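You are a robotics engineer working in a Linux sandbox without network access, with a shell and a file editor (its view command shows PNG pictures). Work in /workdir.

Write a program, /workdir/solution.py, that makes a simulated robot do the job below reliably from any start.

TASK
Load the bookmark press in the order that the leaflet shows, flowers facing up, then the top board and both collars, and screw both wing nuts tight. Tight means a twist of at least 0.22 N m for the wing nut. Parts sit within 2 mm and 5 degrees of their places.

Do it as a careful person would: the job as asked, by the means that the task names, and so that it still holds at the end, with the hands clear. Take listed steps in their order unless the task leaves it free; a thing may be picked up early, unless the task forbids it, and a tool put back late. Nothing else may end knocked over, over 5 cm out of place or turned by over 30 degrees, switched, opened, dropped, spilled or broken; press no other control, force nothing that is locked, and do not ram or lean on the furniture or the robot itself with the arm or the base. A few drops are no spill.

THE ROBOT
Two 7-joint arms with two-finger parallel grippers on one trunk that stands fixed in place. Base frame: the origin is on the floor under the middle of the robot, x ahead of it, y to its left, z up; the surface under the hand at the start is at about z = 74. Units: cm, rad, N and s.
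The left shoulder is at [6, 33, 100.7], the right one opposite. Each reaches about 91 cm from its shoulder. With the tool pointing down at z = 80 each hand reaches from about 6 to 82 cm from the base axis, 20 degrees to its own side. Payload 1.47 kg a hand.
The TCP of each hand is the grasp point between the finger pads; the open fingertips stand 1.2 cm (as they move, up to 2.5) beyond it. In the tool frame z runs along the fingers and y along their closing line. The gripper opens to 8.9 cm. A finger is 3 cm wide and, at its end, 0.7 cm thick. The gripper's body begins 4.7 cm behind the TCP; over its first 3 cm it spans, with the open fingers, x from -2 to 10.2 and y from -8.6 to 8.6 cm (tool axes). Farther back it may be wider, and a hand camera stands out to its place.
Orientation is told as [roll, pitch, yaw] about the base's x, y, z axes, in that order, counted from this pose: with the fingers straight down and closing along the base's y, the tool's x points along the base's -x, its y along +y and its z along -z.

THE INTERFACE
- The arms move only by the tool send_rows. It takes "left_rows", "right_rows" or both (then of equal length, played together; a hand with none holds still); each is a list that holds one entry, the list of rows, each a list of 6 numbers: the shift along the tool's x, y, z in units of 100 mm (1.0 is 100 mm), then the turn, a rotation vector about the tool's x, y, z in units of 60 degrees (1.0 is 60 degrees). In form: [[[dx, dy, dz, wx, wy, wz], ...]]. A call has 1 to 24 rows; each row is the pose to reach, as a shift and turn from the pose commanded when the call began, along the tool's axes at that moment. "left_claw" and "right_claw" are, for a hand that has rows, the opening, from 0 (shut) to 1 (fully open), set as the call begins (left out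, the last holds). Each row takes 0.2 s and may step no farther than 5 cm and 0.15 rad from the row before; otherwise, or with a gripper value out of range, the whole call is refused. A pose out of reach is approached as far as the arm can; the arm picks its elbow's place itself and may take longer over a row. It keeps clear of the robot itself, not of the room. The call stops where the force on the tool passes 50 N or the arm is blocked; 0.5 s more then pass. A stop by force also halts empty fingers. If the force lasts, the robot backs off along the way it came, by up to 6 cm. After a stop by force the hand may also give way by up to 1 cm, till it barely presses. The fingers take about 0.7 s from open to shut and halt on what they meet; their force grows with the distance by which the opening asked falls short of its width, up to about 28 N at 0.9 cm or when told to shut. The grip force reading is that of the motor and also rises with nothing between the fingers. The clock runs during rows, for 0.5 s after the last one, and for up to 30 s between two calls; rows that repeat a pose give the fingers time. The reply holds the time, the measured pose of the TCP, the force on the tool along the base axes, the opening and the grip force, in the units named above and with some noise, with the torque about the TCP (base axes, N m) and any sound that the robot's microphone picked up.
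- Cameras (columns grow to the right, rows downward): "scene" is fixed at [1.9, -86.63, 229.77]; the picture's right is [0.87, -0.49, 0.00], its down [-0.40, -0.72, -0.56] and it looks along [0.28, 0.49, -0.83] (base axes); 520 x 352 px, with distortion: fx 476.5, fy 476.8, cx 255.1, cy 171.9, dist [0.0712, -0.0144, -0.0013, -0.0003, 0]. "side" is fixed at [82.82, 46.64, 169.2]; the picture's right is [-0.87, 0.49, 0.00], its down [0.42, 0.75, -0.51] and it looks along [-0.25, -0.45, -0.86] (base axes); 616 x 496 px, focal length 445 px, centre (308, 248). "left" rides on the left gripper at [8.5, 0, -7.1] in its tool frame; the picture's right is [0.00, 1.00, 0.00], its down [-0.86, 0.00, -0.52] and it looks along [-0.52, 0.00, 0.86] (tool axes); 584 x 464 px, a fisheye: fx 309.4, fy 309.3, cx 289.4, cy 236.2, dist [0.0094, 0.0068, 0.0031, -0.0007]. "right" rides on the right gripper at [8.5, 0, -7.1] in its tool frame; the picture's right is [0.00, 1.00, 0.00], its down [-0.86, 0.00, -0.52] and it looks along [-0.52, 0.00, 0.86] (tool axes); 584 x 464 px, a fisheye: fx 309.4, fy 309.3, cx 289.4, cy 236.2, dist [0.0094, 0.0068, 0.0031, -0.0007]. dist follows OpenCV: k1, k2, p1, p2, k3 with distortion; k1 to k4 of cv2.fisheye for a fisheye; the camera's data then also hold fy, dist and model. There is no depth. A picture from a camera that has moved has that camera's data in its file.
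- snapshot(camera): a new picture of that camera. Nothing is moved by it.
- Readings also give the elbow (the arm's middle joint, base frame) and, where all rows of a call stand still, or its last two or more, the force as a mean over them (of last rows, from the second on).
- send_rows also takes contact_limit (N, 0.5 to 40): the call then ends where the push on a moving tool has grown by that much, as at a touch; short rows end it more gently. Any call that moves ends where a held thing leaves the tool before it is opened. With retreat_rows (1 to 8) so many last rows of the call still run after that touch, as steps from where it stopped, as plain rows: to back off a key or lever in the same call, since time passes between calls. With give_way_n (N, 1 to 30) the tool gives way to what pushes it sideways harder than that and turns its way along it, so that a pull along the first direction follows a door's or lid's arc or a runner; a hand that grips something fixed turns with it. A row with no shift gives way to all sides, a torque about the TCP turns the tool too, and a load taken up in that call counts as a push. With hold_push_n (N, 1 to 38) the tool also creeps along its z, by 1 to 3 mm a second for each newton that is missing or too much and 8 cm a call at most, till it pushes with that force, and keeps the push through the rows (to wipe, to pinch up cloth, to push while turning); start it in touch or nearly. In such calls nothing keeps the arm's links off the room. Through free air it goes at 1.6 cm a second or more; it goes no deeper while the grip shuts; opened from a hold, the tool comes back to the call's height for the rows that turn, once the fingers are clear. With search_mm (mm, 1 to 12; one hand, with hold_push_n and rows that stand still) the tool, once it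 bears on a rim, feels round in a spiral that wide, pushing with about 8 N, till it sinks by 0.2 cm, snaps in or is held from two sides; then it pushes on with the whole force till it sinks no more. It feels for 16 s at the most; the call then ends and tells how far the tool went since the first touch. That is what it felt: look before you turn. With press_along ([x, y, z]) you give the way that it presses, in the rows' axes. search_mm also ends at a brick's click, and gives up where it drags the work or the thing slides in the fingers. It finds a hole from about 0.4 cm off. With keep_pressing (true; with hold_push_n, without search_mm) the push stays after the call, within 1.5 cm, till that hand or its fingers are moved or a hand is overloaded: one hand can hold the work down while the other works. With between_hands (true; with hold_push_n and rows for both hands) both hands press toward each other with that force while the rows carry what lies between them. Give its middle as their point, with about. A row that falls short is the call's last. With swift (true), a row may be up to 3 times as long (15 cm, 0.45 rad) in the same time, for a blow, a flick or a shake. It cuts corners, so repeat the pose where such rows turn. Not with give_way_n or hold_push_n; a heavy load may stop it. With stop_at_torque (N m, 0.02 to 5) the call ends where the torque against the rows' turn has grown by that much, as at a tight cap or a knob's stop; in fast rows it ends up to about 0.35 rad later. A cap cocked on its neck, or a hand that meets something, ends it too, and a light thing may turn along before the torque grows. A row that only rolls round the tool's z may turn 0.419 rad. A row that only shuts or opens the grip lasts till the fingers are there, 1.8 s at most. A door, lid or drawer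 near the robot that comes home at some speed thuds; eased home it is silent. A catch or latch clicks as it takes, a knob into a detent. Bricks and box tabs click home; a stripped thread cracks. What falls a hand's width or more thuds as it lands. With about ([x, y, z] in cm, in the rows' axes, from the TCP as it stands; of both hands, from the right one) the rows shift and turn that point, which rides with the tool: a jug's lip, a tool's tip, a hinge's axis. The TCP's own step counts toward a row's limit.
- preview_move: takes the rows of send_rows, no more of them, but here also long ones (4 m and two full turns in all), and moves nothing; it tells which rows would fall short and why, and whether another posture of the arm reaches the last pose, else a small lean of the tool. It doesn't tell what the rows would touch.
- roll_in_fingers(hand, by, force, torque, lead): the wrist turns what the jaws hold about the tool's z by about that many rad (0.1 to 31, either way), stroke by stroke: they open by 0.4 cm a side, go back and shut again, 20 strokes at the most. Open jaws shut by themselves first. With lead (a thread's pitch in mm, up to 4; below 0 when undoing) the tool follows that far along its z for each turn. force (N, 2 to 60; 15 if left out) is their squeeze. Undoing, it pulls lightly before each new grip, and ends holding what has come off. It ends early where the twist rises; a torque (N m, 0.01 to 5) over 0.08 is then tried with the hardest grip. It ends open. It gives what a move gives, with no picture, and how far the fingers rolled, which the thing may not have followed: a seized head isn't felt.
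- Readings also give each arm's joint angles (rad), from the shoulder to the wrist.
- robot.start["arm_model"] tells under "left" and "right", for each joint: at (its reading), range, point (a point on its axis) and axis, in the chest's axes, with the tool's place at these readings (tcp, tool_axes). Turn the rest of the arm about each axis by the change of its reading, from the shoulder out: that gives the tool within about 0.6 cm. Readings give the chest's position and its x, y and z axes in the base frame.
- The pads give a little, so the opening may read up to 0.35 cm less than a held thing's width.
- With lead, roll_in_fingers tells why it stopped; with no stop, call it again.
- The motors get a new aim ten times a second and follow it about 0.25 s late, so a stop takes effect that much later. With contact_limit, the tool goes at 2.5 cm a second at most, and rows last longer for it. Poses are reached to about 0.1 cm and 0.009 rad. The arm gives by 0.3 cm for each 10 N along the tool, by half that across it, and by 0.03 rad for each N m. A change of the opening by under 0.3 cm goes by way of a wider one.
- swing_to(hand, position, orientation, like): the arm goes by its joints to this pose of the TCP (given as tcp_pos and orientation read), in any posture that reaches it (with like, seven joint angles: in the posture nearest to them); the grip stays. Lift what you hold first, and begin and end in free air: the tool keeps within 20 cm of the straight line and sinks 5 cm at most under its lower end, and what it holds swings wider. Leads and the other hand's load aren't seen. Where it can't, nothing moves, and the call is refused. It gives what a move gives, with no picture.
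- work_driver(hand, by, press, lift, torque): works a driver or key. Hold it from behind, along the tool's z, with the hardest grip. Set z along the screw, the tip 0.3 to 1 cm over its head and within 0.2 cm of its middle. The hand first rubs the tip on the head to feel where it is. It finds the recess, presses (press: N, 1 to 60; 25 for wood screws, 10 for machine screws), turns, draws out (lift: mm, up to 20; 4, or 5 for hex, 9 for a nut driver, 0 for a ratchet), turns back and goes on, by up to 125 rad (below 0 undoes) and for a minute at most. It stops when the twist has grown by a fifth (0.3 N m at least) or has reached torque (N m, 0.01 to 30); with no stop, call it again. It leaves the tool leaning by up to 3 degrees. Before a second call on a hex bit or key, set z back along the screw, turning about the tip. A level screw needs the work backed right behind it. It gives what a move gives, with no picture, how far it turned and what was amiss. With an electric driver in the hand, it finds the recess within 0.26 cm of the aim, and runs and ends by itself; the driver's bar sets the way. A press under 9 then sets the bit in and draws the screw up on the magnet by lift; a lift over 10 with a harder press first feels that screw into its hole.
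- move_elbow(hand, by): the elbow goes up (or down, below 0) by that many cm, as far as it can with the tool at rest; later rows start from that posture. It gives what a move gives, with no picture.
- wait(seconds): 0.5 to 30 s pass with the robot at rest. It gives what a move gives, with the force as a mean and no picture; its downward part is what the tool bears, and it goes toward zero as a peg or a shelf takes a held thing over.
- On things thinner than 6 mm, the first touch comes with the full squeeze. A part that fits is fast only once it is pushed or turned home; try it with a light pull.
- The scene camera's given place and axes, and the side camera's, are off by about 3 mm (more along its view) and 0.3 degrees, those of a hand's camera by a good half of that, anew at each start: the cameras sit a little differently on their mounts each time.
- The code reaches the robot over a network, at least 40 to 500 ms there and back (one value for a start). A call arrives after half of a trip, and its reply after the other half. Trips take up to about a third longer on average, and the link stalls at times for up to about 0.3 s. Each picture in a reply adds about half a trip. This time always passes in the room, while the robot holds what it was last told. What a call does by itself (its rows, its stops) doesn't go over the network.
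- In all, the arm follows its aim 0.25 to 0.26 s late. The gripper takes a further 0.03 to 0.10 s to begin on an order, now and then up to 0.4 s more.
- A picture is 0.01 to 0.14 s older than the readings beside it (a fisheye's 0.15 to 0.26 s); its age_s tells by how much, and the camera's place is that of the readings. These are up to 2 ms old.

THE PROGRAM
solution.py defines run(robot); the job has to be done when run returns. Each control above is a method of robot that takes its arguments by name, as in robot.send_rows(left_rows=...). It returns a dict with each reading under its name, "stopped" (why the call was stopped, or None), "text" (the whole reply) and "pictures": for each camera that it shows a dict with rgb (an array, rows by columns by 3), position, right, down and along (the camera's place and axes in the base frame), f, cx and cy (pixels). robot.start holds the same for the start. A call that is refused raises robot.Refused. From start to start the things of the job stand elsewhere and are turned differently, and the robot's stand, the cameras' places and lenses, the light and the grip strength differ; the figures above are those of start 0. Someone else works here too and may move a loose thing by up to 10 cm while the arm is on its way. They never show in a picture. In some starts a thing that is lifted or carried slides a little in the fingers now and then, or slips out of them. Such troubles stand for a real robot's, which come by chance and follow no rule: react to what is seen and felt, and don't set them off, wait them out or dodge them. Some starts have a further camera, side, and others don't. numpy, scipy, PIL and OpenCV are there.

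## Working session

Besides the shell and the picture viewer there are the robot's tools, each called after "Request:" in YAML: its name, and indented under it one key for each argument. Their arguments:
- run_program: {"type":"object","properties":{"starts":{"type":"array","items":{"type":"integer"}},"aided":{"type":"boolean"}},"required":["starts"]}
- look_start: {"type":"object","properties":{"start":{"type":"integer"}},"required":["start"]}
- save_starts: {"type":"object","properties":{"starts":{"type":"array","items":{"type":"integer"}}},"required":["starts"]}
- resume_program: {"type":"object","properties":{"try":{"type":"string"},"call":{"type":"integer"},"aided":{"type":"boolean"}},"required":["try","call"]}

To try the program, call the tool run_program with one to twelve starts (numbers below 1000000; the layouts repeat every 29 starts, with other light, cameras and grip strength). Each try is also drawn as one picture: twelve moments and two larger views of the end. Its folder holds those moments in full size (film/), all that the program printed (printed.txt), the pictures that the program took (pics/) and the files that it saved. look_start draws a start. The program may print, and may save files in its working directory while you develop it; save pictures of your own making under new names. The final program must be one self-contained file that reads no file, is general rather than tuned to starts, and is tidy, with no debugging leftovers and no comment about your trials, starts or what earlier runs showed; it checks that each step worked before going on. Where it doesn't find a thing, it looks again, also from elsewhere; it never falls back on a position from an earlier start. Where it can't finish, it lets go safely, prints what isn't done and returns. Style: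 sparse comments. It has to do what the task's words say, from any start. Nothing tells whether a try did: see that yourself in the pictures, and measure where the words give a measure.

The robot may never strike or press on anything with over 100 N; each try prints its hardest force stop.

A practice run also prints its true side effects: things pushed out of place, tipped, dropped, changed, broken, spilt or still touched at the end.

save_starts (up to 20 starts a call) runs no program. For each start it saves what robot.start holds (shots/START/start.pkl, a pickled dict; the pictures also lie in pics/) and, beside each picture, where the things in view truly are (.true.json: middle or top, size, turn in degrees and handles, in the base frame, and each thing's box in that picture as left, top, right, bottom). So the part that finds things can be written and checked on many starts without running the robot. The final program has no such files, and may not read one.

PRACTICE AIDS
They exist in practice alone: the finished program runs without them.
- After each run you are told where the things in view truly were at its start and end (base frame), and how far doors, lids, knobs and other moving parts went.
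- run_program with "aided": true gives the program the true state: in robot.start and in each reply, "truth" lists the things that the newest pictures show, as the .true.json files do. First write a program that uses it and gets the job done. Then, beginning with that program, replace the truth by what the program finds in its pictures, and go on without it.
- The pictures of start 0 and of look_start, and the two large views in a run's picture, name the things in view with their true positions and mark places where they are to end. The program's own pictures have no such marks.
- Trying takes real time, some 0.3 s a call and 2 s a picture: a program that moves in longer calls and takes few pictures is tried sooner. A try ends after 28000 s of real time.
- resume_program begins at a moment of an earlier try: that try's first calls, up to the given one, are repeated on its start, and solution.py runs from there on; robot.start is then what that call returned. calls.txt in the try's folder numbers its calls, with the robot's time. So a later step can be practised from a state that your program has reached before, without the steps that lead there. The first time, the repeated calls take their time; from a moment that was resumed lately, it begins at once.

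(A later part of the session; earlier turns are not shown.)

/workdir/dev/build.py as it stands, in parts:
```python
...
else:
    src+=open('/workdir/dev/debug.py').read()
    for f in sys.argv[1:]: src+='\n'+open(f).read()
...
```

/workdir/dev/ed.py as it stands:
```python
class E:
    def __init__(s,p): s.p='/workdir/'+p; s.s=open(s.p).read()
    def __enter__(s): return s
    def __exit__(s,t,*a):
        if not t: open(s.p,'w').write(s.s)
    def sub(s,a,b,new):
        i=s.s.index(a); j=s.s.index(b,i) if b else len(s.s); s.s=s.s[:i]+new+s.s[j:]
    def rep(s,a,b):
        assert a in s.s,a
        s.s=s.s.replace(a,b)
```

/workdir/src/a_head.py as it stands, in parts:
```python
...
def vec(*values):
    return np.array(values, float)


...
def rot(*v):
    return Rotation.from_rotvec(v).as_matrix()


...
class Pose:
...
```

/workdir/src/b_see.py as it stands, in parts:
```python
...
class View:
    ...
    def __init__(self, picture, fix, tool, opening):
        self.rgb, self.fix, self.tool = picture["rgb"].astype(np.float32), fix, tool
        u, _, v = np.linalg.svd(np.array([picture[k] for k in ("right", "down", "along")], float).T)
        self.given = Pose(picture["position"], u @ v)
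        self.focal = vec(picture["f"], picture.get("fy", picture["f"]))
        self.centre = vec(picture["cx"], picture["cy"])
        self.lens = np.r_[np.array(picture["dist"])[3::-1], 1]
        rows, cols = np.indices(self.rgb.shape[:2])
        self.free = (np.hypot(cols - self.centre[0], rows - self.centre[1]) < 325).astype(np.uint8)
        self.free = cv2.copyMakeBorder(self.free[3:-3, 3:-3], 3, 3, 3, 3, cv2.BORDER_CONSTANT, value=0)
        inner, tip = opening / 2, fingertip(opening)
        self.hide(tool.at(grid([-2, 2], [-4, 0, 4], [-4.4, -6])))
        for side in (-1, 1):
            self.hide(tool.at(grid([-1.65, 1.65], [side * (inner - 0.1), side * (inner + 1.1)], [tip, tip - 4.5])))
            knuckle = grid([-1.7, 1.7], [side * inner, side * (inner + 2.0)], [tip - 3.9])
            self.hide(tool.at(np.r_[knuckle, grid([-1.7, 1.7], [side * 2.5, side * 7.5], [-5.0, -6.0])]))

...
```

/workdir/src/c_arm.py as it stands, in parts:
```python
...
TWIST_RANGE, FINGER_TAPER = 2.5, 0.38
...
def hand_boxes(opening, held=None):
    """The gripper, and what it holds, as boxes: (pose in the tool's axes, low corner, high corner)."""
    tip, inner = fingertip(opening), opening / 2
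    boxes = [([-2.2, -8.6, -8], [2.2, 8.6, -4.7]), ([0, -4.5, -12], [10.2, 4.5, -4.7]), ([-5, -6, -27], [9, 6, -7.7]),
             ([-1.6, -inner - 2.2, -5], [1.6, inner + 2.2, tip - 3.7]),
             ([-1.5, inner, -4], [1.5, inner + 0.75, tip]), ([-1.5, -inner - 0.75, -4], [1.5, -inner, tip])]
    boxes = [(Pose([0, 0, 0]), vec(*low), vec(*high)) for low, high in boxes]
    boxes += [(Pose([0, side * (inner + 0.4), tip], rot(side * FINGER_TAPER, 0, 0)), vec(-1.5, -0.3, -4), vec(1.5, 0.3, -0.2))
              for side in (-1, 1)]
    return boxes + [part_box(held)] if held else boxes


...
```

```bash
cd /workdir && sed -n 1,440p src/d_job.py
```

```text
# ---------------------------------------------------------------- the job


class Job:
    def __init__(self, robot):
        self.robot = robot
        self.arms = [Arm(robot, side) for side in ("left", "right")]
        self.active = self.arms[0]
        self.loose, self.rests, self.leaflet, self.base = [], [], None, None
        self.layers, self.nudged = [], []
        self.on_stud = {-1: [], 1: []}
        self.steps = list(ORDER + ("collar", "collar", "nut", "nut"))

    # ---- the table and what is on it

    @property
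    def load(self):
        return sum(SIZE[kind][2] for kind in self.layers)

    @property
    def top(self):
        return TABLE + SIZE["base"][2] + self.load

    def lid(self):
        """The uppermost flat part of the press."""
        kind = (["base"] + self.layers)[-1]
        return Thing(kind, self.base.pose.raised_to(self.top - SIZE[kind][2]))

    def tip(self, end):
        return self.base.pose.at([end * STUD_X, 0, STUD_TOP])

    def cloud(self, without=None, press=True, small=True):
        """Points on everything that a hand could run into."""
        parts = [t.body() for t in self.loose if t is not without and (small or not t.small)] + [np.zeros((0, 3))]
        for rest in self.rests:
            parts.append(rest.pose.at(grid([-6.6, -5.8, 5.8, 6.6], np.linspace(-16.5, 16.5, 56), [RAIL_TOP])))
            parts.append(rest.pose.at(grid(np.linspace(-6, 6, 21), [-16.4, -15.8, -15.2, 15.2, 15.8, 16.4], [0.4])))
        if self.leaflet:
            face = grid(np.linspace(0, 1, 30), np.linspace(-21, 21, 43))
            parts.append(self.leaflet.at(np.c_[13.4 * face[:, 0], face[:, 1], 26.5 * face[:, 0]]))
            parts.append(self.leaflet.at(grid(np.linspace(0, 19.3, 30), [-21, 21], [0.4])))
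        if self.base and press:
            if without is not self.base:
                face = self.lid().body()[::2] * [1, 1, 0]
                parts += [self.base.body()] + [face + z * UP for z in np.linspace(TABLE, self.top - 0.15, 7)]
            for end, fitted in self.on_stud.items():
                radius, top = ((0.3, STUD_TOP), (1.0, STUD_TOP), (1.9, STUD_TOP + 2.1))[len(fitted)]
                parts += [self.base.pose.at(arc(end * STUD_X, z, radius, 12)[0]) for z in np.arange(top, 2, -0.7)]
        return np.concatenate(parts)

    def on_press(self, plate):
        return norm(self.base.pose.local(plate.pose.p)[:2]) < 1.0 and plate.pose.p[2] < self.top + 0.5

    def crowds_press(self, thing):
        return self.base.covers(thing.body(), 2.0).any()

    def spot_loose(self, view):
        """The collars and nuts that stand on the table or on the top board, and not on a stud."""
        found, closed = [], "board" in self.layers
        for part in spot_small(view):
            rises = np.linspace(1, self.top - TABLE + 2.5 * closed, 6)[:, None]
            sight = part.pose.p + rises * (view.camera.p - part.pose.p) / (view.camera.p[2] - TABLE)
            if self.open_ground(part) and not self.base.covers(sight, 0.2).any():
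                found.append(part)
        for part in spot_small(view, self.top) if closed else ():
            if self.lid().covers(part.pose.p) and all(norm((part.pose.p - self.tip(end))[:2]) > (1, 1.5, 3)[len(fitted)]
                                                      for end, fitted in self.on_stud.items()):
                found.append(part)
        return found

    def merge(self, sightings):
        """One part for each place at which some were seen, of the kind that most sightings give."""
        things = []
        for best in distinct(sightings):
            group = [s for s in sightings if same_place(s, best)]
            kind = max({s.kind for s in group}, key=lambda k: sum(s.score for s in group if s.kind == k))
            thing = max((s for s in group if s.kind == kind), key=lambda s: s.score)
            things.append(Thing(kind, thing.pose, sum(s.score for s in group if s.kind == kind)))
        return things

    def notice(self, found):
        """Takes sightings into the list of loose parts."""
        for thing in found:
            twins = [t for t in self.loose
                     if same_place(t, thing) and (t.kind == thing.kind or t.small or coincide(t, thing))]
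            mistaken = any(t.kind != thing.kind and t.score > thing.score for t in twins)
            if not mistaken and (thing.small or not self.on_press(thing)):
                self.loose = [t for t in self.loose if t not in twins] + [thing]

    def forget(self, thing):
        self.loose = [t for t in self.loose if t is not thing]

    def parts(self, kind):
        return sorted((t for t in self.loose if t.kind == kind), key=lambda t: -t.score)

    def open_ground(self, thing):
        if self.leaflet and (abs(self.leaflet.local(thing.pose.p)[:2] - [20, 0]) < [20, 21.5]).all():
            return False
        return not any(t.covers(thing.pose.p, 0.5) for t in self.loose if not t.small)

    def lookouts(self, arm):
        return [pointing_down([x, y * arm.sign, 104], 0, lean)
                for x, y, lean in ((47, 36, 0.1), (66, 36, 0.45), (64, 9, 0.45), (47, 9, 0.1))]

    def survey(self):
        """Finds everything, and calibrates both hand cameras on the plates."""
        views, close, plates, bases = [], [], [], []
        for arm in self.arms:
            arm.swing_home()
        for arm in self.arms:
            for pose in self.lookouts(arm):
                self.travel(arm, pose)
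                views.append(arm.look())
                plates += spot_plates(views[-1])
                bases += spot_press(views[-1])
            middle = min([t.pose.p for t in plates] or [pose.p], key=lambda p: norm(p[:2] - [52, 28 * arm.sign]))
            for twist, z in ((-2.1, 92), (0, 88), (2.1, 92)):
                self.travel(arm, pointing_down([*middle[:2], z], arm.bearing(middle) + twist))
                close.append(arm.look())
                plates += spot_plates(close[-1])
        plates = self.merge(plates)
        bases = [b for b in self.merge(bases) if not any(same_place(b, t) for t in plates)]
        self.base = max(bases, key=lambda t: t.score, default=None)
        views, wide = views + close, views
        on_rails = [Thing(t.kind, level(*t.pose.p[:2], TABLE + RAIL_TOP, t.pose.yaw)) for t in plates
                    if t.kind != "board" and abs(t.pose.p[2] - TABLE - RAIL_TOP) < 0.7 and t.pose.tilt < 0.1]
        calibrate(views, on_rails + [self.base] * bool(self.base))
        self.loose = plates = [lay_flat(views, refine(views, t, LOOSE)) for t in plates]
        self.rests, self.leaflet = spot_rests(wide, plates), spot_leaflet(wide)
        if not self.base:
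            self.find_base()
        self.loose += self.merge([part for view in wide for part in self.spot_loose(view)])
        debug_world(self)  #DBG

    def views_round(self, about):
        """Pictures of a place from three sides."""
        arm = min(self.arms, key=lambda a: norm(about - a.shoulder))
        for turn, height in ((0, 22), (1.2, 26), (-1.2, 26)):
            for lean in np.arange(0, 0.9, 0.15):
                head = arm.bearing(about) + (0 if lean else turn)
                place = np.r_[about[:2], TABLE + height] - 28 * lean * heading(head + turn / 3)
                pose = pointing_down(place, head, lean)
                if arm.reaches(pose.p, pose.R) and clearance(pose, hand_boxes(FULL_OPENING), self.cloud()) > 2:
                    self.travel(arm, pose)
                    yield arm.look()
                    break

    def sweep(self, about=None):
        """Pictures of the table: first from round about a place, then of all of it."""
        if about is not None:
            yield from self.views_round(about)
        for shift in ([0, 0, 0], [-6, 7, -7]):
            for arm in sorted(self.arms, key=lambda a: a is not self.active):
                for pose in self.lookouts(arm):
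                    self.travel(arm, pose.moved(vec(*shift) * [1, arm.sign, 1]))
                    yield arm.look()

    def spot_base(self, view):
        top = (self.lid().kind, self.lid().pose.p[2]) if self.base else ()
        found = [t for t in spot_press(view, *top) if not any(same_place(t, other) for other in self.loose)]
        if found:
            self.adopt_base(found[0].pose)
        return bool(found)

    def find_base(self):
        for view in self.sweep(self.base and self.base.pose.p):
            if self.spot_base(view):
                return
        raise Trouble("the press base is nowhere to be seen")

    def adopt_base(self, pose):
        if self.base and pose.R[:, 0] @ self.base.pose.R[:, 0] < 0:
            pose = pose * level(0, 0, 0, np.pi)
        self.base = Thing("base", level(*pose.p[:2], TABLE, pose.yaw))

    def search(self, kind, about=None):
        """Looks about until one more part of that kind is known."""
        count, small = len(self.parts(kind)), kind in ("collar", "nut")
        if about is not None and not small:
            plates = spot_fallen(list(self.views_round(about)), kind, about)
            self.loose += [t for t in plates if not (self.on_press(t) or any(coincide(t, u) for u in self.loose))][:1]
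        views = self.sweep(about if small else None)
        while len(self.parts(kind)) <= count and (view := next(views, None)):
            self.notice(self.spot_loose(view) if small else spot_plates(view))
        debug("searched", kind, [(t.pose.p, t.pose.tilt, t.score) for t in self.parts(kind)])  #DBG
        if not self.parts(kind):
            raise Trouble(f"no {kind} is to be seen")

    # ---- getting about

    def route(self, arm, target):
        """The corners of a way up, across and down, no higher than it takes to pass over everything."""
        start, cloud = arm.aim, self.cloud()
        boxes = hand_boxes(arm.opening if arm.held else FULL_OPENING, arm.held)
        best = (-1, None)
        for back, z in itertools.product((0, 10), min(start.p[2], target.p[2]) + np.arange(0, 20, 1.5)):
            ends = [pose.raised_to(max(z, pose.p[2])) for pose in (start, target)]
            if back:
                ends[1:1] = [end.moved(-back * heading(arm.bearing(end.p))) for end in ends]
            way = [pose for a, b in zip(ends, ends[1:]) for pose in [a] + arm.steps(a, b, 1.5)]
            gap = min(clearance(pose, boxes, cloud) for pose in way)
            gap = min(gap, min(pose.at(finger_corners(arm.opening))[:, 2].min() for pose in way) - TABLE)
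            best = max(best, (gap, ends), key=lambda b: b[0])
            if gap > 1.1:
                break
        corners = [start]
        for corner in best[1]:
            if min(norm(corner.p - other.p) + turn_between(corner, other) for other in (corners[-1], target)) > 0.01:
                corners.append(corner)
        return corners[1:] + [target]

    def travel(self, arm, target):
        """Sends the other arm home and brings this one to the target, an empty hand open. False if it falls short."""
        if self.active is not arm:
            self.travel(self.active, self.active.home)
        self.active = arm
        for again in (False, True):
            if again:
                arm.rise(3)
            if again or arm.elbow_sag > 0.7:
                arm.raise_elbow()
            if not arm.go(*self.route(arm, target), opening=None if arm.held else FULL_OPENING):
                return True
        return False

    def arrive(self, arm, target):
        if not self.travel(arm, target):
            arm.dead_ends.append(target)
            raise Unreached

    # ---- choosing a grip

    def takes(self, thing, plain, without=None):
        """The (arm, grip) pairs that get hold of the part where it lies, the best first."""
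        ways, places, turns = grips(thing.kind)
        p, R = thing.pose.at(places), thing.pose.R @ turns
        allowed, options = np.array([way.plain or not plain for way in ways]), []
        for arm in self.arms:
            usable = allowed & arm.reaches(p, R) & arm.reaches(p + 5 * UP, R)
            effort = 0.12 * abs(arm.twist(p, R)) + 0.015 * norm(p - arm.shoulder) + 0.3 * (arm is not self.active)
            options += [(ways[i].cost + effort[i], arm, ways[i]) for i in np.flatnonzero(usable)]
        cloud = self.cloud(without or thing)
        for _, arm, grip in sorted(options, key=lambda option: option[0]):
            if thing.pose.at(grip.feet)[:, 2].min() > TABLE:
                hand = hand_boxes(grip.opening) + hand_boxes(grip.width)
                if arm.can_be_at(thing.pose * grip.pose, 5, hand, cloud, 0.2):
                    yield arm, grip

    def seats(self, kind):
        """The poses that the part may end in."""
        base, top = self.base.pose, self.top - TABLE
        if kind not in ("collar", "nut"):
            return [base * level(0, 0, top, yaw) for yaw in (0, np.pi)]
        return [base * level(end * STUD_X, 0, top + (kind == "nut"), yaw) for end, fitted in self.on_stud.items()
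                if len(fitted) == (kind == "nut") for yaw in np.arange(12) * np.pi / 6]

    def seat_for(self, arm, kind, held):
        """The seat that this arm gets to best with the part as it is held, or None."""
        cloud, boxes = self.cloud(press=False), hand_boxes(FULL_OPENING)
        tools = [seat * held.inv() for seat in self.seats(kind)]
        for tool in sorted(tools, key=lambda t: abs(arm.twist(t.p, t.R)) + 0.05 * norm(t.p - arm.shoulder)):
            seat, turns = tool * held, either_way(0.8, 1.6) if kind == "nut" else [0]
            if all(arm.can_be_at(tool.turned(turn), TIP_Z + 1.5 - seat.p[2], boxes, cloud, 0.8) for turn in turns):
                return seat
        return None

    def straight_way(self, thing):
        """An arm and grip with which the part goes from where it lies onto the press."""
        return next(((arm, grip) for arm, grip in self.takes(thing, True)
                     if self.seat_for(arm, thing.kind, grip.pose.inv())), None)

    def free_places(self, arm):
        """The places at which the held part can be put down, the nearest first."""
        held, cloud, now = arm.held, self.cloud(), arm.pose * arm.held.pose
        spots = grid(np.arange(38, 74, 3), np.arange(-54, 55, 3), [TABLE], np.arange(12) * np.pi / 6)
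        places = [level(*spot) for spot in spots]
        if not held.small:
            places += [rest.pose * level(*at) for rest in self.rests for at in grid([0], SLOTS, [RAIL_TOP], [0, np.pi])]
        places.sort(key=lambda at: norm(at.p - now.p) + 4 * abs(wrap(at.yaw - now.yaw)) - 12 * (at.p[2] > TABLE))
        hand = hand_boxes(arm.opening + 1.5)
        for margin, place in itertools.product((1.5, 0.5), places):
            tool, (x, y, _) = place * held.pose.inv(), held.put(place).body(30).T
            near = min(norm((place.p - other.shoulder)[:2]) for other in self.arms) < 69
            if near and x.min() > 35 and abs(y).max() < 57 and arm.reaches(tool.p, tool.R):
                lift, gap = (0.3, 0.15) if place.p[2] > TABLE else (0, margin)
                roomy = room_round(held.put(place.moved(lift * UP)), cloud) > gap
                if roomy and arm.can_be_at(tool.moved(0.3 * UP), 4, hand, cloud):
                    yield place

    # ---- taking and putting down

    def recognise(self, arm, thing):
        """The part as the hand's camera shows it, if it is about where it was thought to be."""
        views, reaches = [arm.look()], (12, 9, 7, 5, 4, 3, 2, 2)
        if thing.small:
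            found = [t for t in spot_small(views[0], thing.pose.p[2]) if t.kind == thing.kind and same_place(t, thing)]
            fits = (fit_small(views[0], thing.kind, t.pose.p, (7, 7, 5, 4, 3, 2, 2)) for t in found + [thing])
            return next((fit for fit in fits if support(views[0], fit).get(0, 0) > 0.6), None)
        if thing is self.base:
            return self.base if self.sight_press(views[0]) else None
        seen = lay_flat(views, refine(views, thing, LOOSE, reaches))
        if seen.pose.tilt > 0.01 or not borne_out(views[0], seen):
            here, across = arm.aim, heading(seen.pose.yaw + np.pi / 2)
            self.travel(arm, here.moved(4 * UP + 5 * across * np.sign(across @ (arm.shoulder - here.p))))
            views.append(arm.look())
            self.arrive(arm, here)
            seen = best_fit(views, [seen, thing], reaches)
        debug_seen(views[0], thing, seen)  #DBG
        thing.face_down &= plate_kind(views[0], seen.pose, seen.size[2]) != thing.kind
        return seen if any(borne_out(view, seen) for view in views) else None

    def plate_in_hand(self, arm, view):
        """Measures how the held plate sits in the fingers. False if the picture doesn't show it there."""
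        tries = grid([0, -1, 1, -2, 2], [0, -0.35, 0.35], [0, -0.12, 0.12, -0.3, 0.3])
        best, pivot = (0.0, None), Pose([0, 0, arm.held.pose.p[2]])
        for x, z, pitch in sorted(tries, key=lambda t: norm(t / [1, 0.35, 0.12])):
            guess = view.tool * pivot * Pose([x, 0, z], rot(0, pitch, 0)) * pivot.inv() * arm.held.pose
            fit = refine([view], Thing(arm.held.kind, guess), IN_JAWS, (9, 7, 5, 4, 3, 2, 2))
            shares = list(support(view, fit).values()) or [0]
            best = max(best, (0.7 * np.mean(shares) + 0.3 * min(shares), fit), key=lambda b: b[0])
            if best[0] > 0.75:
                break
        if best[0] > 0.5:
            arm.held.pose = view.tool.inv() * best[1].pose
        debug_held(arm, view, best)  #DBG
        return best[0] > 0.5

    def small_in_hand(self, arm, view, first=False):
        """Measures where the held collar or nut sits. False if it has slid, for one picture can't tell which way."""
        guess = Thing(arm.held.kind, view.tool * arm.held.pose)
        fit = refine([view], guess, upright(0.3, 0.1), (6, 5, 4, 3, 2, 2))
        change = fit.pose.p - guess.pose.p
        steady = norm(change) < (0.35 if first else 0.16) and support(view, fit).get(0, 0) > 0.6
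        debug("small", fit.kind, arm.held.pose.p, (view.tool.inv() * fit.pose).p, support(view, fit), steady)  #DBG
        if steady:
            arm.held.pose = view.tool.inv() * fit.pose.moved(0 * change if first else -0.5 * change)
        else:  #DBG
            debug_draw(view, fit, "small")  #DBG
        return steady

    def in_hand(self, arm, view):
        seen = self.small_in_hand(arm, view) if arm.held.small else self.plate_in_hand(arm, view)
        if not seen:
            arm.check_hold()
        return seen

    def approach(self, arm, thing, tool):
        """Looks at the part from over the tool's pose. False if it lies so differently that it needs a new plan."""
        before, hand, cloud = thing.pose, hand_boxes(FULL_OPENING), self.cloud(thing)
        height = next((z for z in (5, 6.5) if clearance(tool.moved(z * UP), hand, cloud) > 0.4), 8)
        self.arrive(arm, tool.moved(height * UP))
        seen = self.recognise(arm, thing)
        if not seen:
            self.forget(thing)
            raise Lost(before.p)
        yaw = before.yaw + (0 if thing.kind == "collar" else wrap(seen.pose.yaw - before.yaw, np.pi))
        thing.pose = seen.pose * level(0, 0, 0, yaw - seen.pose.yaw)
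        change = before.inv() * thing.pose
        return norm(change.p) < 0.5 and norm(rotvec(change.R)) < (0.2 if thing.small else 0.05)

    def grasp(self, arm, grip, thing):
        """Shuts the fingers on the part. False if that has to be planned anew."""
        if not self.approach(arm, thing, thing.pose * grip.pose):
            return False
        tool = thing.pose * grip.pose
        arm.go(tool.moved((thing.size[2] + 1.2) * UP), opening=grip.opening, stride=1.5)
        if not (arm.feel_to(tool) and arm.pose.p[2] > tool.p[2] + 0.25):
            if arm.shut_on(grip):
                return True
            arm.set_jaws(grip.opening)
        arm.go(tool.moved(5 * UP))
        return False

    def lift(self, arm, thing):
        """Lifts the part that the fingers have just shut on; they have centred it, and squared a plate."""
        held = arm.pose.inv() * thing.pose
        if not thing.small:
            bite, across = Pose([0, 0, held.p[2]]), held.R[:, 1] * np.sign(held.R[1, 1])
            held = bite * Pose([0, 0, 0], rot_onto(across, vec(0, 1, 0))) * bite.inv() * held
        held.p[1] = 0
        arm.held, arm.held_width = thing.put(held), arm.opening
        self.forget(thing)
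        if thing.small:
            self.small_in_hand(arm, arm.look(), first=True)
        on_studs = any(thing.covers(self.tip(end)) for end in (-1, 1))
        arm.rise(TIP_Z + 3 - thing.pose.p[2] if on_studs else 2.5, stride=1.0)
        if not thing.small:
            self.in_hand(arm, arm.look())

    def set_down(self, arm, place):
        self.arrive(arm, (place * arm.held.pose.inv()).moved(2 * UP))
        if not arm.held.small:
            self.in_hand(arm, arm.look())
        tool = place * arm.held.pose.inv()
        arm.go(tool.moved(1.5 * UP))
        arm.feel_to(tool.moved(-0.1 * UP), limit=3)
        self.loose.append(arm.held.put(place))
        arm.let_go(arm.opening + 1.5)
        arm.rise(4, stride=2)

    def restage(self, arm):
        """Puts the held part down, if it can be at a place from which it goes straight onto the press."""
        places = itertools.islice(self.free_places(arm), 300)
        handy = (place for place in places if self.straight_way(arm.held.put(place)))
        place = next(handy, None) or next(self.free_places(arm), None)
        debug("restage", place and place.p)  #DBG
        if not place:
            raise Trouble(f"there is no room to put the {arm.held.kind} down")
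        self.set_down(arm, place)

    def turn_over(self, arm):
        """Holds the plate up on end for the other hand to take from behind. Gives the arm that then has it."""
        other, plate = self.arms[arm is self.arms[0]], arm.held
        held = plate.pose * level(0, 0, 0, np.pi * (plate.pose.R[0, 0] < 0))
        front = pointing_down([42, 0, 100], -arm.sign * np.pi / 2, np.pi / 2) * Pose([0, 0, 2], rot(np.pi, 0, 0))
        self.arrive(arm, front * held.inv())
        back, offset = arm.pose * held * Pose([0, 0, plate.size[2]], rot(np.pi, 0, 0)), held.inv().p[0]
        grip = Grip(plate.kind, 0, 0, offset=offset - np.copysign(4.6, offset), depth=plate.size[2] + 0.4)
        ready, tool = (back * Pose([0, 0, gap]) * grip.pose for gap in (8, 0))
        taken = not (other.go(ready) or other.feel_to(tool)) and other.shut_on(grip)
        debug("handover", taken, other.pose.p - tool.p, other.opening)  #DBG
        if taken:
            other.held, other.held_width = Thing(plate.kind, other.pose.inv() * back, plate.score), other.opening
        keeper, self.active = (other, arm) if taken else (arm, other)
        self.active.let_go(FULL_OPENING)
        self.active.go(self.active.aim * Pose([0, 0, -12]))
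        return keeper

    def drags(self, thing):
        """Ways to draw a part under the fingertips to where it is easy to grip: (arm, tool poses, its last place)."""
        cloud, flat = self.cloud(thing), level(*thing.pose.p[:2], TABLE, thing.pose.yaw)
        hand = hand_boxes(0 if thing.small else 2)
        offsets, slides = ([0], [0]) if thing.small else (either_way(6.5), either_way(6, 11, 16))
        moves = grid([3, 5, 7, 9, 12, 15], np.arange(16) * np.pi / 8, offsets, slides)
        for far, way, x, slide in sorted(moves, key=lambda move: move[0] + abs(move[3])):
            path = [Thing(thing.kind, pose) for pose in trail(flat, x, slide * flat.R[:, 0], far * heading(way))]
            if np.diff([part.covers(cloud).sum() for part in path[::3]]).max() > 0 or room_round(path[-1], cloud) < 1:
                continue
            if not any(grip.cost < 2.5 for _, grip in itertools.islice(self.takes(path[-1], False, thing), 1)):
                continue
```

```bash
cd /workdir && sed -n '441,$p' src/d_job.py | head -c 29000
```

```text
            for lean, turn, arm in itertools.product((0, 0.35, 0.65, 0.95), either_way(0.5, 1.57), self.arms):
                tool = pointing_down(thing.pose.at([x, 0, thing.size[2]]), arm.bearing(flat.p) + turn, lean)
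                tool = tool * Pose([1.5 * (lean > 0), 0, -fingertip(2)])
                tools = [part.pose * flat.inv() * tool for part in path]
                sunk = tools[-1].moved((TABLE - thing.pose.p[2]) * UP)
                if all(arm.can_be_at(pose, 5, hand, cloud) for pose in (tool, tools[10], sunk)):
                    debug("drag", thing.kind, thing.pose.p, thing.pose.tilt, slide, far, way, x, lean, turn, arm.side, path[-1].pose.p, path[-1].pose.yaw)  #DBG
                    yield arm, tools, path[-1].pose
                    break

    def shoves(self, thing):
        """Ways to push a part along from one of its ends, past the press if it leans on that. As for drags."""
        flat, half = Thing(thing.kind, level(*thing.pose.p[:2], TABLE, thing.pose.yaw)), thing.size[0] / 2
        cloud = self.cloud(thing)
        for spare_small, far, end in grid([True, False], [10, 7, 13], [-1, 1]):
            goal = Thing(thing.kind, flat.pose * Pose([-end * far, 0, 0]))
            obstacles = ((self.cloud(thing, False, spare_small), 0.5), (self.cloud(thing, small=False), -1.8))
            if goal.body(9)[:, 0].min() < 27 or any(goal.covers(*o).sum() > flat.covers(*o).sum() for o in obstacles):
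                continue
            for aside, turn, arm in itertools.product(either_way(0.7, 1.4, 2.1), (1.57, -1.57, 0, 3.14), self.arms):
                ends = [[end * x, aside, fingertip(0)] for x in (half + 2.5, half + 1 - far)]
                tools = [pointing_down(p, flat.pose.yaw + turn) for p in np.linspace(*flat.pose.at(ends), 21)]
                if all(arm.can_be_at(tool, 5, hand_boxes(0), cloud) for tool in tools[::4]):
                    debug("shove", thing.kind, thing.pose.p, thing.pose.tilt, far, end, aside, turn, arm.side, goal.pose.p)  #DBG
                    yield arm, tools + tools[-3:-2], goal.pose
                    break

    def nudge(self, thing, patience):
        """Drags or shoves an awkward part in a way not yet tried on it as it lies. False if there is none."""
        tried = [means for means, before in self.nudged if coincide(before, thing)]
        leaning = thing.pose.tilt > 0.05 and self.crowds_press(thing)
        for means in sorted((self.shoves, self.drags) if leaning else (self.drags, self.shoves), key=tried.count):
            count, dragging = tried.count(means), means == self.drags
            for arm, tools, goal in itertools.islice(means(thing), count, patience):
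                if not self.approach(arm, thing, tools[0]):
                    return True
                arm.set_jaws(2 if dragging and not thing.small else 0)
                arm.go(tools[0].moved(1.5 * UP), stride=1)
                arm.feel_to(tools[0].moved((-1.0 if dragging else -0.2) * UP), limit=2)
                arm.play([tool.raised_to(arm.aim.p[2]) for tool in tools[:1] * 2 + tools],
                         hold_push_n=4 if dragging else 2, press_along=(-UP @ arm.aim.R).tolist())
                arm.rise(5, stride=1)
                self.nudged.append((means, thing))
                self.forget(thing)
                raise Lost(goal.p)
        return False

    def fetch(self, kind):
        """Ends with such a part in a hand that can fit it, after putting it down nearer if need be."""
        for attempt in range(12):
            parts = self.parts(kind)[:self.steps.count(kind)]
            if not parts:
                self.search(kind)
                continue
            parts = [t for t in parts if not t.small and self.crowds_press(t)] or parts
            plans = [(*way, t) for t in parts for way in [self.straight_way(t)] if way]
            straight = bool(plans)
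            plans = plans or [(*way, t) for t in parts for way in itertools.islice(self.takes(t, False), 1)]
            arm, grip, thing = min(plans, key=lambda plan: plan[1].cost + 0.3 * (plan[0] is not self.active),
                                   default=(None, None, parts[0]))
            awkward = not grip or attempt > 7 or (grip.cost > 3.5 and not thing.small)
            if awkward and self.nudge(thing, 1 if grip else 4):
                continue
            if not grip:
                raise Trouble(f"the {kind} lies where no grip gets it")
            debug("fetch", kind, thing.pose.p, arm.side, straight, "cost", grip.cost, "skew", grip.skew, grip.pose.p)  #DBG
            if self.grasp(arm, grip, thing):
                self.lift(arm, thing)
                if straight and not thing.face_down:
                    return arm
                self.restage(self.turn_over(arm) if straight else arm)
        raise Trouble(f"the {kind} could not be gripped")

    # ---- the press

    def stud_reach(self, base):
        """The reach to spare for a hand upright over the farther stud."""
        tools = [pointing_down(base.at([end * STUD_X, 0, STUD_TOP + 4.3]), 0) for end in (-1, 1)]
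        return min(max(arm.spare_reach(tool.p, tool.R) for arm in self.arms) for tool in tools)

    def draw_press_near(self):
        """Slides the press a little toward the robot if a stud is out of reach."""
        for _ in range(4):
            if self.stud_reach(self.base.pose) > 1.2:
                return
            cloud, start = self.cloud(press=False), self.base.pose
            goals = [level(*start.p + far * heading(way), start.yaw + turn) for far, way, turn in
                     grid([1, 2, 3, 4, 6, 9], np.arange(16) * np.pi / 8, np.linspace(-0.3, 0.3, 7))]
            goals.sort(key=lambda g: norm(g.p - start.p) + 8 * abs(wrap(g.yaw - start.yaw)))
            goals = (g for g in goals if self.stud_reach(g) > 2 and room_round(Thing("base", g), cloud) > 0.5)
            goal = next(goals, None)
            way = goal and next(((arm, grip) for arm, grip in self.takes(self.base, False) if not grip.skew
                                 and arm.can_be_at(goal * grip.pose, 5, hand_boxes(FULL_OPENING), cloud)), None)
            if not way:
                break
            arm, grip = way
            debug("draw", start.p, start.yaw, goal.p, goal.yaw, arm.side, grip.cost, grip.pose.p)  #DBG
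            if self.grasp(arm, grip, self.base):
                arm.go(goal * self.base.pose.inv() * arm.aim, stride=0.5)
                arm.set_jaws(FULL_OPENING)
                self.adopt_base(goal)
                arm.rise(8)
                self.locate_press(arm)
        raise Trouble("the studs are out of reach")

    def sight_tip(self, view, end):
        tip = spot_tip(view, self.tip(end))
        if tip is not None:
            self.base.pose = self.base.pose.moved(tip - self.tip(end))
        return tip is not None

    def sight_press(self, view):
        """Measures the press anew, first by its uppermost part and then by its studs. False if it isn't there."""
        lid = refine([view], self.lid(), FLAT, (9, 7, 5, 4, 3, 2, 2))
        debug("lid", lid.kind, self.lid().pose.local(lid.pose.p), wrap(lid.pose.yaw - self.base.pose.yaw), support(view, lid), plate_kind(view, lid.pose, lid.size[2]))  #DBG
        if edge_share(view, lid) < 0.6 or not looks_like(view, lid):
            debug_draw(view, lid, "lid")  #DBG
            return False
        before = self.base.pose  #DBG
        ends = [[-STUD_X, 0, 0], [STUD_X, 0, 0]]
        if norm(lid.pose.at(ends) - self.lid().pose.at(ends)).max() > 0.25:
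            self.adopt_base(lid.pose)
        near = np.sign(self.base.pose.local(view.camera.p)[0])
        if norm((view.camera.p - self.tip(near))[:2]) < 4:
            self.sight_tip(view, near)
        if not self.on_stud[-1] + self.on_stud[1]:
            studs = refine([view], Thing("studs", self.base.pose), upright(0.1, 0.01), (4, 3, 3, 2, 2))
            debug("studs", before.local(studs.pose.at(ends)) - ends, support(view, studs))  #DBG
            self.adopt_base(studs.pose)
        return True

    def overlook(self, arm, aside=0.0):
        """A picture along the press, with the camera over one of its studs or that far to the side."""
        poses = []
        for back, side, turn in grid([0, 4, 8], [-aside, aside], [0, np.pi]):
            p = self.base.pose.at([0.3 * aside * np.cos(turn), side, STUD_TOP + 4.5 + 0.5 * aside])
            poses.append(pointing_down(p - back * heading(arm.bearing(p)), self.base.pose.yaw + turn))
        self.travel(arm, min(poses, key=lambda pose: 99 * (not arm.reaches(pose.p, pose.R))
                             + norm(pose.p - arm.aim.p) + 20 * turn_between(pose, arm.aim)))
        view = arm.look()
        if arm.held:
            view.hide(Thing(arm.held.kind, view.tool * arm.held.pose).body(9, 0.2))
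        return view

    def locate_press(self, arm):
        """Looks at the press, past any part in the hand, and searches for it if it has been moved."""
        view = self.overlook(arm, 12.0 if arm.held and not arm.held.small else 0.0)
        if not (self.sight_press(view) or self.spot_base(view)):
            if arm.held:
                self.restage(arm)
            self.find_base()

    # ---- plates

    def stack(self, arm):
        """Slips the held plate over the studs and lets it go on the stack. False if it needs a new grip."""
        kind, located = arm.held.kind, False
        for attempt in range(8):
            seat = arm.held and self.seat_for(arm, kind, arm.held.pose)
            if not seat:
                break
            on_base, before = self.base.pose.inv() * seat, arm.held.pose
            self.arrive(arm, seat.raised_to(TIP_Z + 0.9) * before.inv())
            view = arm.look()
            if not self.in_hand(arm, view):
                break
            if norm(arm.held.pose.p - before.p) > 0.25 or turn_between(arm.held.pose, before) > 0.03:
                continue
            aligned = self.sight_tip(view, np.sign(self.base.pose.local(view.camera.p)[0])) or located
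            if aligned and self.thread_on(arm, self.base.pose * on_base):
                arm.let_go(6.8)
                if not self.landed(arm, kind):
                    raise Lost(seat.p)
                return True
            if attempt % 2 or not aligned:
                self.locate_press(arm)
                located = True
        return False

    def thread_on(self, arm, seat):
        """Lowers the plate down the studs. False, with the plate clear of them, if it catches."""
        before = arm.held.pose
        over, entered = (seat.raised_to(TIP_Z + gap) * before.inv() for gap in (0.5, -1.5))
        if norm((over.p - arm.aim.p)[:2]) + 9 * turn_between(over, arm.aim) > 0.3:
            arm.go(over.moved(0.3 * UP), stride=1)
        caught = arm.feel_to(over, entered, limit=2.5)
        self.in_hand(arm, arm.look())
        change = before.inv() * arm.held.pose
        if caught or norm(rotvec(change.R)) > 0.04 or abs(change.p[2]) > 0.5:
            debug("caught", (arm.pose * arm.held.pose).p[2] - TIP_Z, change.p, rotvec(change.R))  #DBG
            arm.go(over.moved(1.5 * UP), stride=1)
            return False
        lowest = min(arm.pose.at(finger_corners(arm.opening))[:, 2].min() - 0.1, (arm.pose * arm.held.pose).p[2])
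        arm.feel_to(arm.aim.moved((seat.p[2] - lowest) * UP))
        return True

    def landed(self, arm, kind):
        """Whether such a plate is now seen on top of the stack."""
        self.layers.append(kind)
        for aside in (0, 4):
            view = self.overlook(arm, aside)
            if self.sight_press(view) and plate_kind(view, self.lid().pose, SIZE[kind][2]):
                return True
        self.layers.pop()
        return False

    # ---- collars and nuts

    def on_tip(self, arm, end, twist, held):
        """The upright tool's pose when the part that it holds at `held` rests on the stud's tip."""
        R = pointing_down(self.tip(end), arm.bearing(self.tip(end)) + twist).R
        return Pose(self.tip(end) - R @ held, R)

    def look_at_stud(self, arm, end):
        tool = self.on_tip(arm, end, 0.0, vec(7.5, 0, 4.1))
        self.arrive(arm, tool)
        return arm.look()

    def touch_stud(self, arm, end, twist, depth):
        """Lowers the held part onto the stud, by `depth` at most. Gives the tool's pose at the tip, or None."""
        for _ in range(3):
            if not arm.held or not self.can_fit(arm, end):
                break
            view = self.look_at_stud(arm, end)
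            if not self.in_hand(arm, view):
                break
            if not self.sight_tip(view, end):
                self.locate_press(arm)
                continue
            tool = self.on_tip(arm, end, twist, arm.held.pose.p)
            arm.go(tool.moved(1.3 * UP), tool.moved(0.5 * UP), stride=2)
            if not self.in_hand(arm, arm.look()):
                break
            tool = self.on_tip(arm, end, twist, arm.held.pose.p)
            arm.feel_to(tool.moved(0.3 * UP), tool.moved(-depth * UP), limit=3)
            debug("touch", arm.held.kind, arm.pose.p - tool.p)  #DBG
            if arm.pose.p[2] > tool.p[2] - 0.12:
                arm.wriggle()
                debug("wriggled", arm.pose.p - tool.p)  #DBG
            return tool
        return None

    def can_fit(self, arm, end):
        tool = self.on_tip(arm, end, 0.0, vec(0, 0, 4))
        return arm.reaches(tool.p, tool.R, 0.3)

    def free_stud(self, arm):
        """The stud that the held part is to go on."""
        seat = self.seat_for(arm, arm.held.kind, arm.held.pose)
        return seat and int(np.sign(self.base.pose.local(seat.p)[0]))

    def stud_is_at(self, end, p):
        """The press slides with a part that is on its stud."""
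        self.base.pose = self.base.pose.moved((p - self.tip(end)) * [1, 1, 0])

    def fit_collar(self, arm):
        end, depth = self.free_stud(arm), TIP_Z - self.top
        for _ in range(4):
            tool = end and self.touch_stud(arm, end, 0.0, depth + 0.1)
            if not tool:
                break
            if 0.3 < tool.p[2] - arm.pose.p[2] < depth - 0.2:
                arm.feel_to(arm.aim.raised_to(tool.p[2] - depth - 0.1), limit=3)
            if tool.p[2] - arm.pose.p[2] > depth - 0.6:
                self.stud_is_at(end, arm.pose.at(arm.held.pose.p))
                arm.let_go(4)
                if not self.collar_landed(arm, end):
                    raise Lost(self.tip(end))
                return True
            arm.go(tool.moved(1.3 * UP), stride=1)
        return False

    def collar_landed(self, arm, end):
        """Whether a collar is now seen round the stud."""
        arm.go(arm.aim.raised_to(TIP_Z + 4.1))
        for _ in range(2):
            view = self.look_at_stud(arm, end)
            found = self.sight_tip(view, end)
            seat = self.base.pose * Pose([end * STUD_X, 0, self.top - TABLE])
            collar = refine([view], Thing("collar", seat), FLAT, (5, 4, 3, 2, 2))
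            debug("collar landed", found, collar.pose.p - seat.p, support(view, collar))  #DBG
            if found and norm(collar.pose.p - seat.p) < 0.25 and support(view, collar).get(0, 0) > 0.6:
                self.on_stud[end].append("collar")
                return True
            debug_draw(view, collar, "collar")  #DBG
            self.locate_press(arm)
        return False

    def fit_nut(self, arm):
        """Starts the held nut on a stud, where it has caught when half a turn draws it down, and screws it tight."""
        end = self.free_stud(arm)
        for _ in range(4):
            tool = end and self.touch_stud(arm, end, np.pi / 2, 0.5)
            if not tool:
                break
            arm.roll(np.pi, 0.14, hold_push_n=3, stop_at_torque=0.15)
            debug("nut sunk", arm.pose.p - tool.p)  #DBG
            if 0.13 < tool.p[2] - arm.pose.p[2] < 0.6:
                nut = Thing("nut", (arm.pose * arm.held.pose).raised_to(TIP_Z - LEAD_IN - PITCH / 2))
                arm.held = None
                self.on_stud[end].append("nut")
                self.screw_down(arm, end, nut)
                self.tighten(arm, end, nut)
                return True
            arm.roll(-np.pi, 0.14)
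            arm.go(tool.moved(1.3 * UP), stride=1)
        return False

    def take_wings(self, arm, end, nut):
        """Lets go of the nut, turns back if the wrist needs room, and shuts the fingers on the wings."""
        for again in (False, True, True):
            arm.ease_off()
            arm.roll(-np.pi * (arm.twist(arm.aim.p, arm.aim.R) < -0.7), 0.41, pause=3, opening=7.0)
            view = arm.look()
            guess = Thing("nut", nut.pose * level(0, 0, 0, again * wing_yaw(view, nut)))
            seen = refine([view], guess, upright(0.3, 0.3), (7, 6, 5, 4, 3, 2, 2))
            debug("nutfit", seen.pose.p, seen.pose.p - nut.pose.p, "dyaw", wrap(seen.pose.yaw - nut.pose.yaw, np.pi), support(view, seen))  #DBG
            if support(view, seen).get(0, 0) > 0.6:
                nut.pose = seen.pose
            self.stud_is_at(end, nut.pose.p)
            head = arm.aim.yaw + wrap(nut.pose.yaw - arm.aim.yaw, np.pi)
            arm.go(pointing_down(nut.pose.p + (HUB_TOP + fingertip(0.3) + 0.3) * UP, head))
            arm.set_jaws(0)
            if 0.05 < arm.opening < 0.6:
                return
        self.on_stud[end].pop()
        arm.set_jaws(7.0)
        raise Lost(nut.pose.p)

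    def turn_nut(self, arm, nut, angle, step, **options):
        """Turns the nut, and counts how far down the thread it has gone."""
        before = arm.pose.yaw
        arm.roll(angle, step, **options)
        turned = wrap(before - arm.pose.yaw - angle / 2) + angle / 2
        nut.pose = level(*nut.pose.p[:2], nut.pose.p[2] - PITCH * turned / (2 * np.pi), arm.pose.yaw)

    def screw_down(self, arm, end, nut):
        """Runs the nut down to its collar by half turns, with a light hand."""
        for _ in range(20):
            self.take_wings(arm, end, nut)
            gap = nut.pose.p[2] - self.top - SIZE["collar"][2]
            if gap < 0.02:
                return
            room = min(np.pi, arm.twist(arm.aim.p, arm.aim.R) + 2.4, 2 * np.pi * gap / PITCH)
            self.turn_nut(arm, nut, room, 0.14, hold_push_n=1.5, stop_at_torque=0.08)
            debug("STROKE z", nut.pose.p[2], "by hand", arm.pose.p[2] - fingertip(arm.opening) - HUB_TOP, arm.reply["stopped"])  #DBG
        raise Trouble("a wing nut binds on its stud")

    def tighten(self, arm, end, nut):
        """Turns the nut on in small steps. A push down and toward its middle keeps the press from turning along."""
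        inward, twists = -4 * end * self.base.pose.R[:, 0], [0.0]
        while len(twists) < 50 and np.mean(twists[-2:]) < TIGHT and sum(t > 0.2 for t in twists) < 10:
            if arm.twist(arm.aim.p, arm.aim.R) < (-2.3 if twists[-1] > 0.1 else -1.2):
                self.take_wings(arm, end, nut)
            for push in (6, 12, 18, 25, 25) if arm.push < 25 else ():
                arm.bear_down(push, inward * push / 25)
            self.turn_nut(arm, nut, 0.12 if twists[-1] > 0.1 or len(twists) < 3 else 0.3, 0.05, hold_push_n=25)
            moving = arm.reading("wrist_torque")[2]  #DBG
            arm.bear_down(25, inward)
            twists.append(arm.reading("wrist_torque")[2])
            debug("TIGHT", len(twists), twists[-1], moving, "F", self.base.pose.R.T @ arm.reading("ft_force") * [end, 1, 1], "z", nut.pose.p[2], "by hand", arm.pose.p[2] - fingertip(arm.opening) - HUB_TOP, "op", arm.opening)  #DBG
        arm.ease_off()
        arm.set_jaws(7.0)
        arm.rise(4)
        if np.mean(twists[-3:]) < 0.28:
            raise Trouble("a wing nut would not tighten")
        debug("base before", self.base.pose.p, np.degrees(self.base.pose.yaw))  #DBG
        self.locate_press(arm)
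        debug("base after", self.base.pose.p, np.degrees(self.base.pose.yaw))  #DBG

    # ---- all of it

    def fell_into_place(self, kind, where):
        ends = [end for end in (-1, 1) if norm((where - self.tip(end))[:2]) < 1 and not self.on_stud[end]]
        if kind == "collar":
            return any(self.collar_landed(self.active, end) for end in ends)
        return kind != "nut" and norm((where - self.base.pose.p)[:2]) < 1 and self.landed(self.active, kind)

    def install(self, kind):
        fit = {"collar": self.fit_collar, "nut": self.fit_nut}.get(kind, self.stack)
        for _ in range(16):
            try:
                if self.active.held:
                    self.restage(self.active)
                self.draw_press_near()
                if fit(self.fetch(kind)):
                    debug("DONE", kind)  #DBG
                    return
            except Unreached:
                debug("UNREACHED", kind)  #DBG
                continue
            except Lost as lost:
                debug("LOST", kind, lost.args[0])  #DBG
                if self.fell_into_place(kind, lost.args[0]):
                    return
                self.search(kind, lost.args[0])
        raise Trouble(f"the {kind} would not go on")

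    def withdraw(self):
        """Puts down what is still held and takes the hand away."""
        arm = next((arm for arm in self.arms if arm.held), self.active)
        with contextlib.suppress(Trouble, Lost, Unreached):
            if arm.held:
                self.restage(arm)
        with contextlib.suppress(Lost):
            if arm.held:
                arm.feel_to(arm.aim.raised_to(TABLE))
        arm.let_go(max(arm.opening + 1.5, 5.0))
        arm.rise(4)
        self.travel(arm, arm.home)


def run(robot):
    job = debug_start(Job(robot))
    try:
        job.survey()
        while job.steps:
            job.install(job.steps[0])
            job.steps.pop(0)
    except (Trouble, Unreached, robot.Refused) as trouble:
        print(f"Not done: {', '.join(job.steps)} ({trouble})")
    job.withdraw()
```

```bash
cd /workdir && python - <<'E'
import sys
sys.path.insert(0,'/workdir/dev')
from ed import E
with E('src/c_arm.py') as e:
    e.rep('''    boxes += [(Pose([0, side * (inner + 0.4), tip], rot(side * FINGER_TAPER, 0, 0)), vec(-1.5, -0.3, -4), vec(1.5, 0.3, -0.2))
              for side in (-1, 1)]
''','''    for side in (-1, 1):
        back = Pose([0, side * (inner + 0.4), tip], rot(side * FINGER_TAPER, 0, 0))
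        boxes.append((back, vec(-1.5, -0.3, -4), vec(1.5, 0.3, -0.2)))
''')
E
python dev/build.py
```

```text
1836 lines
```

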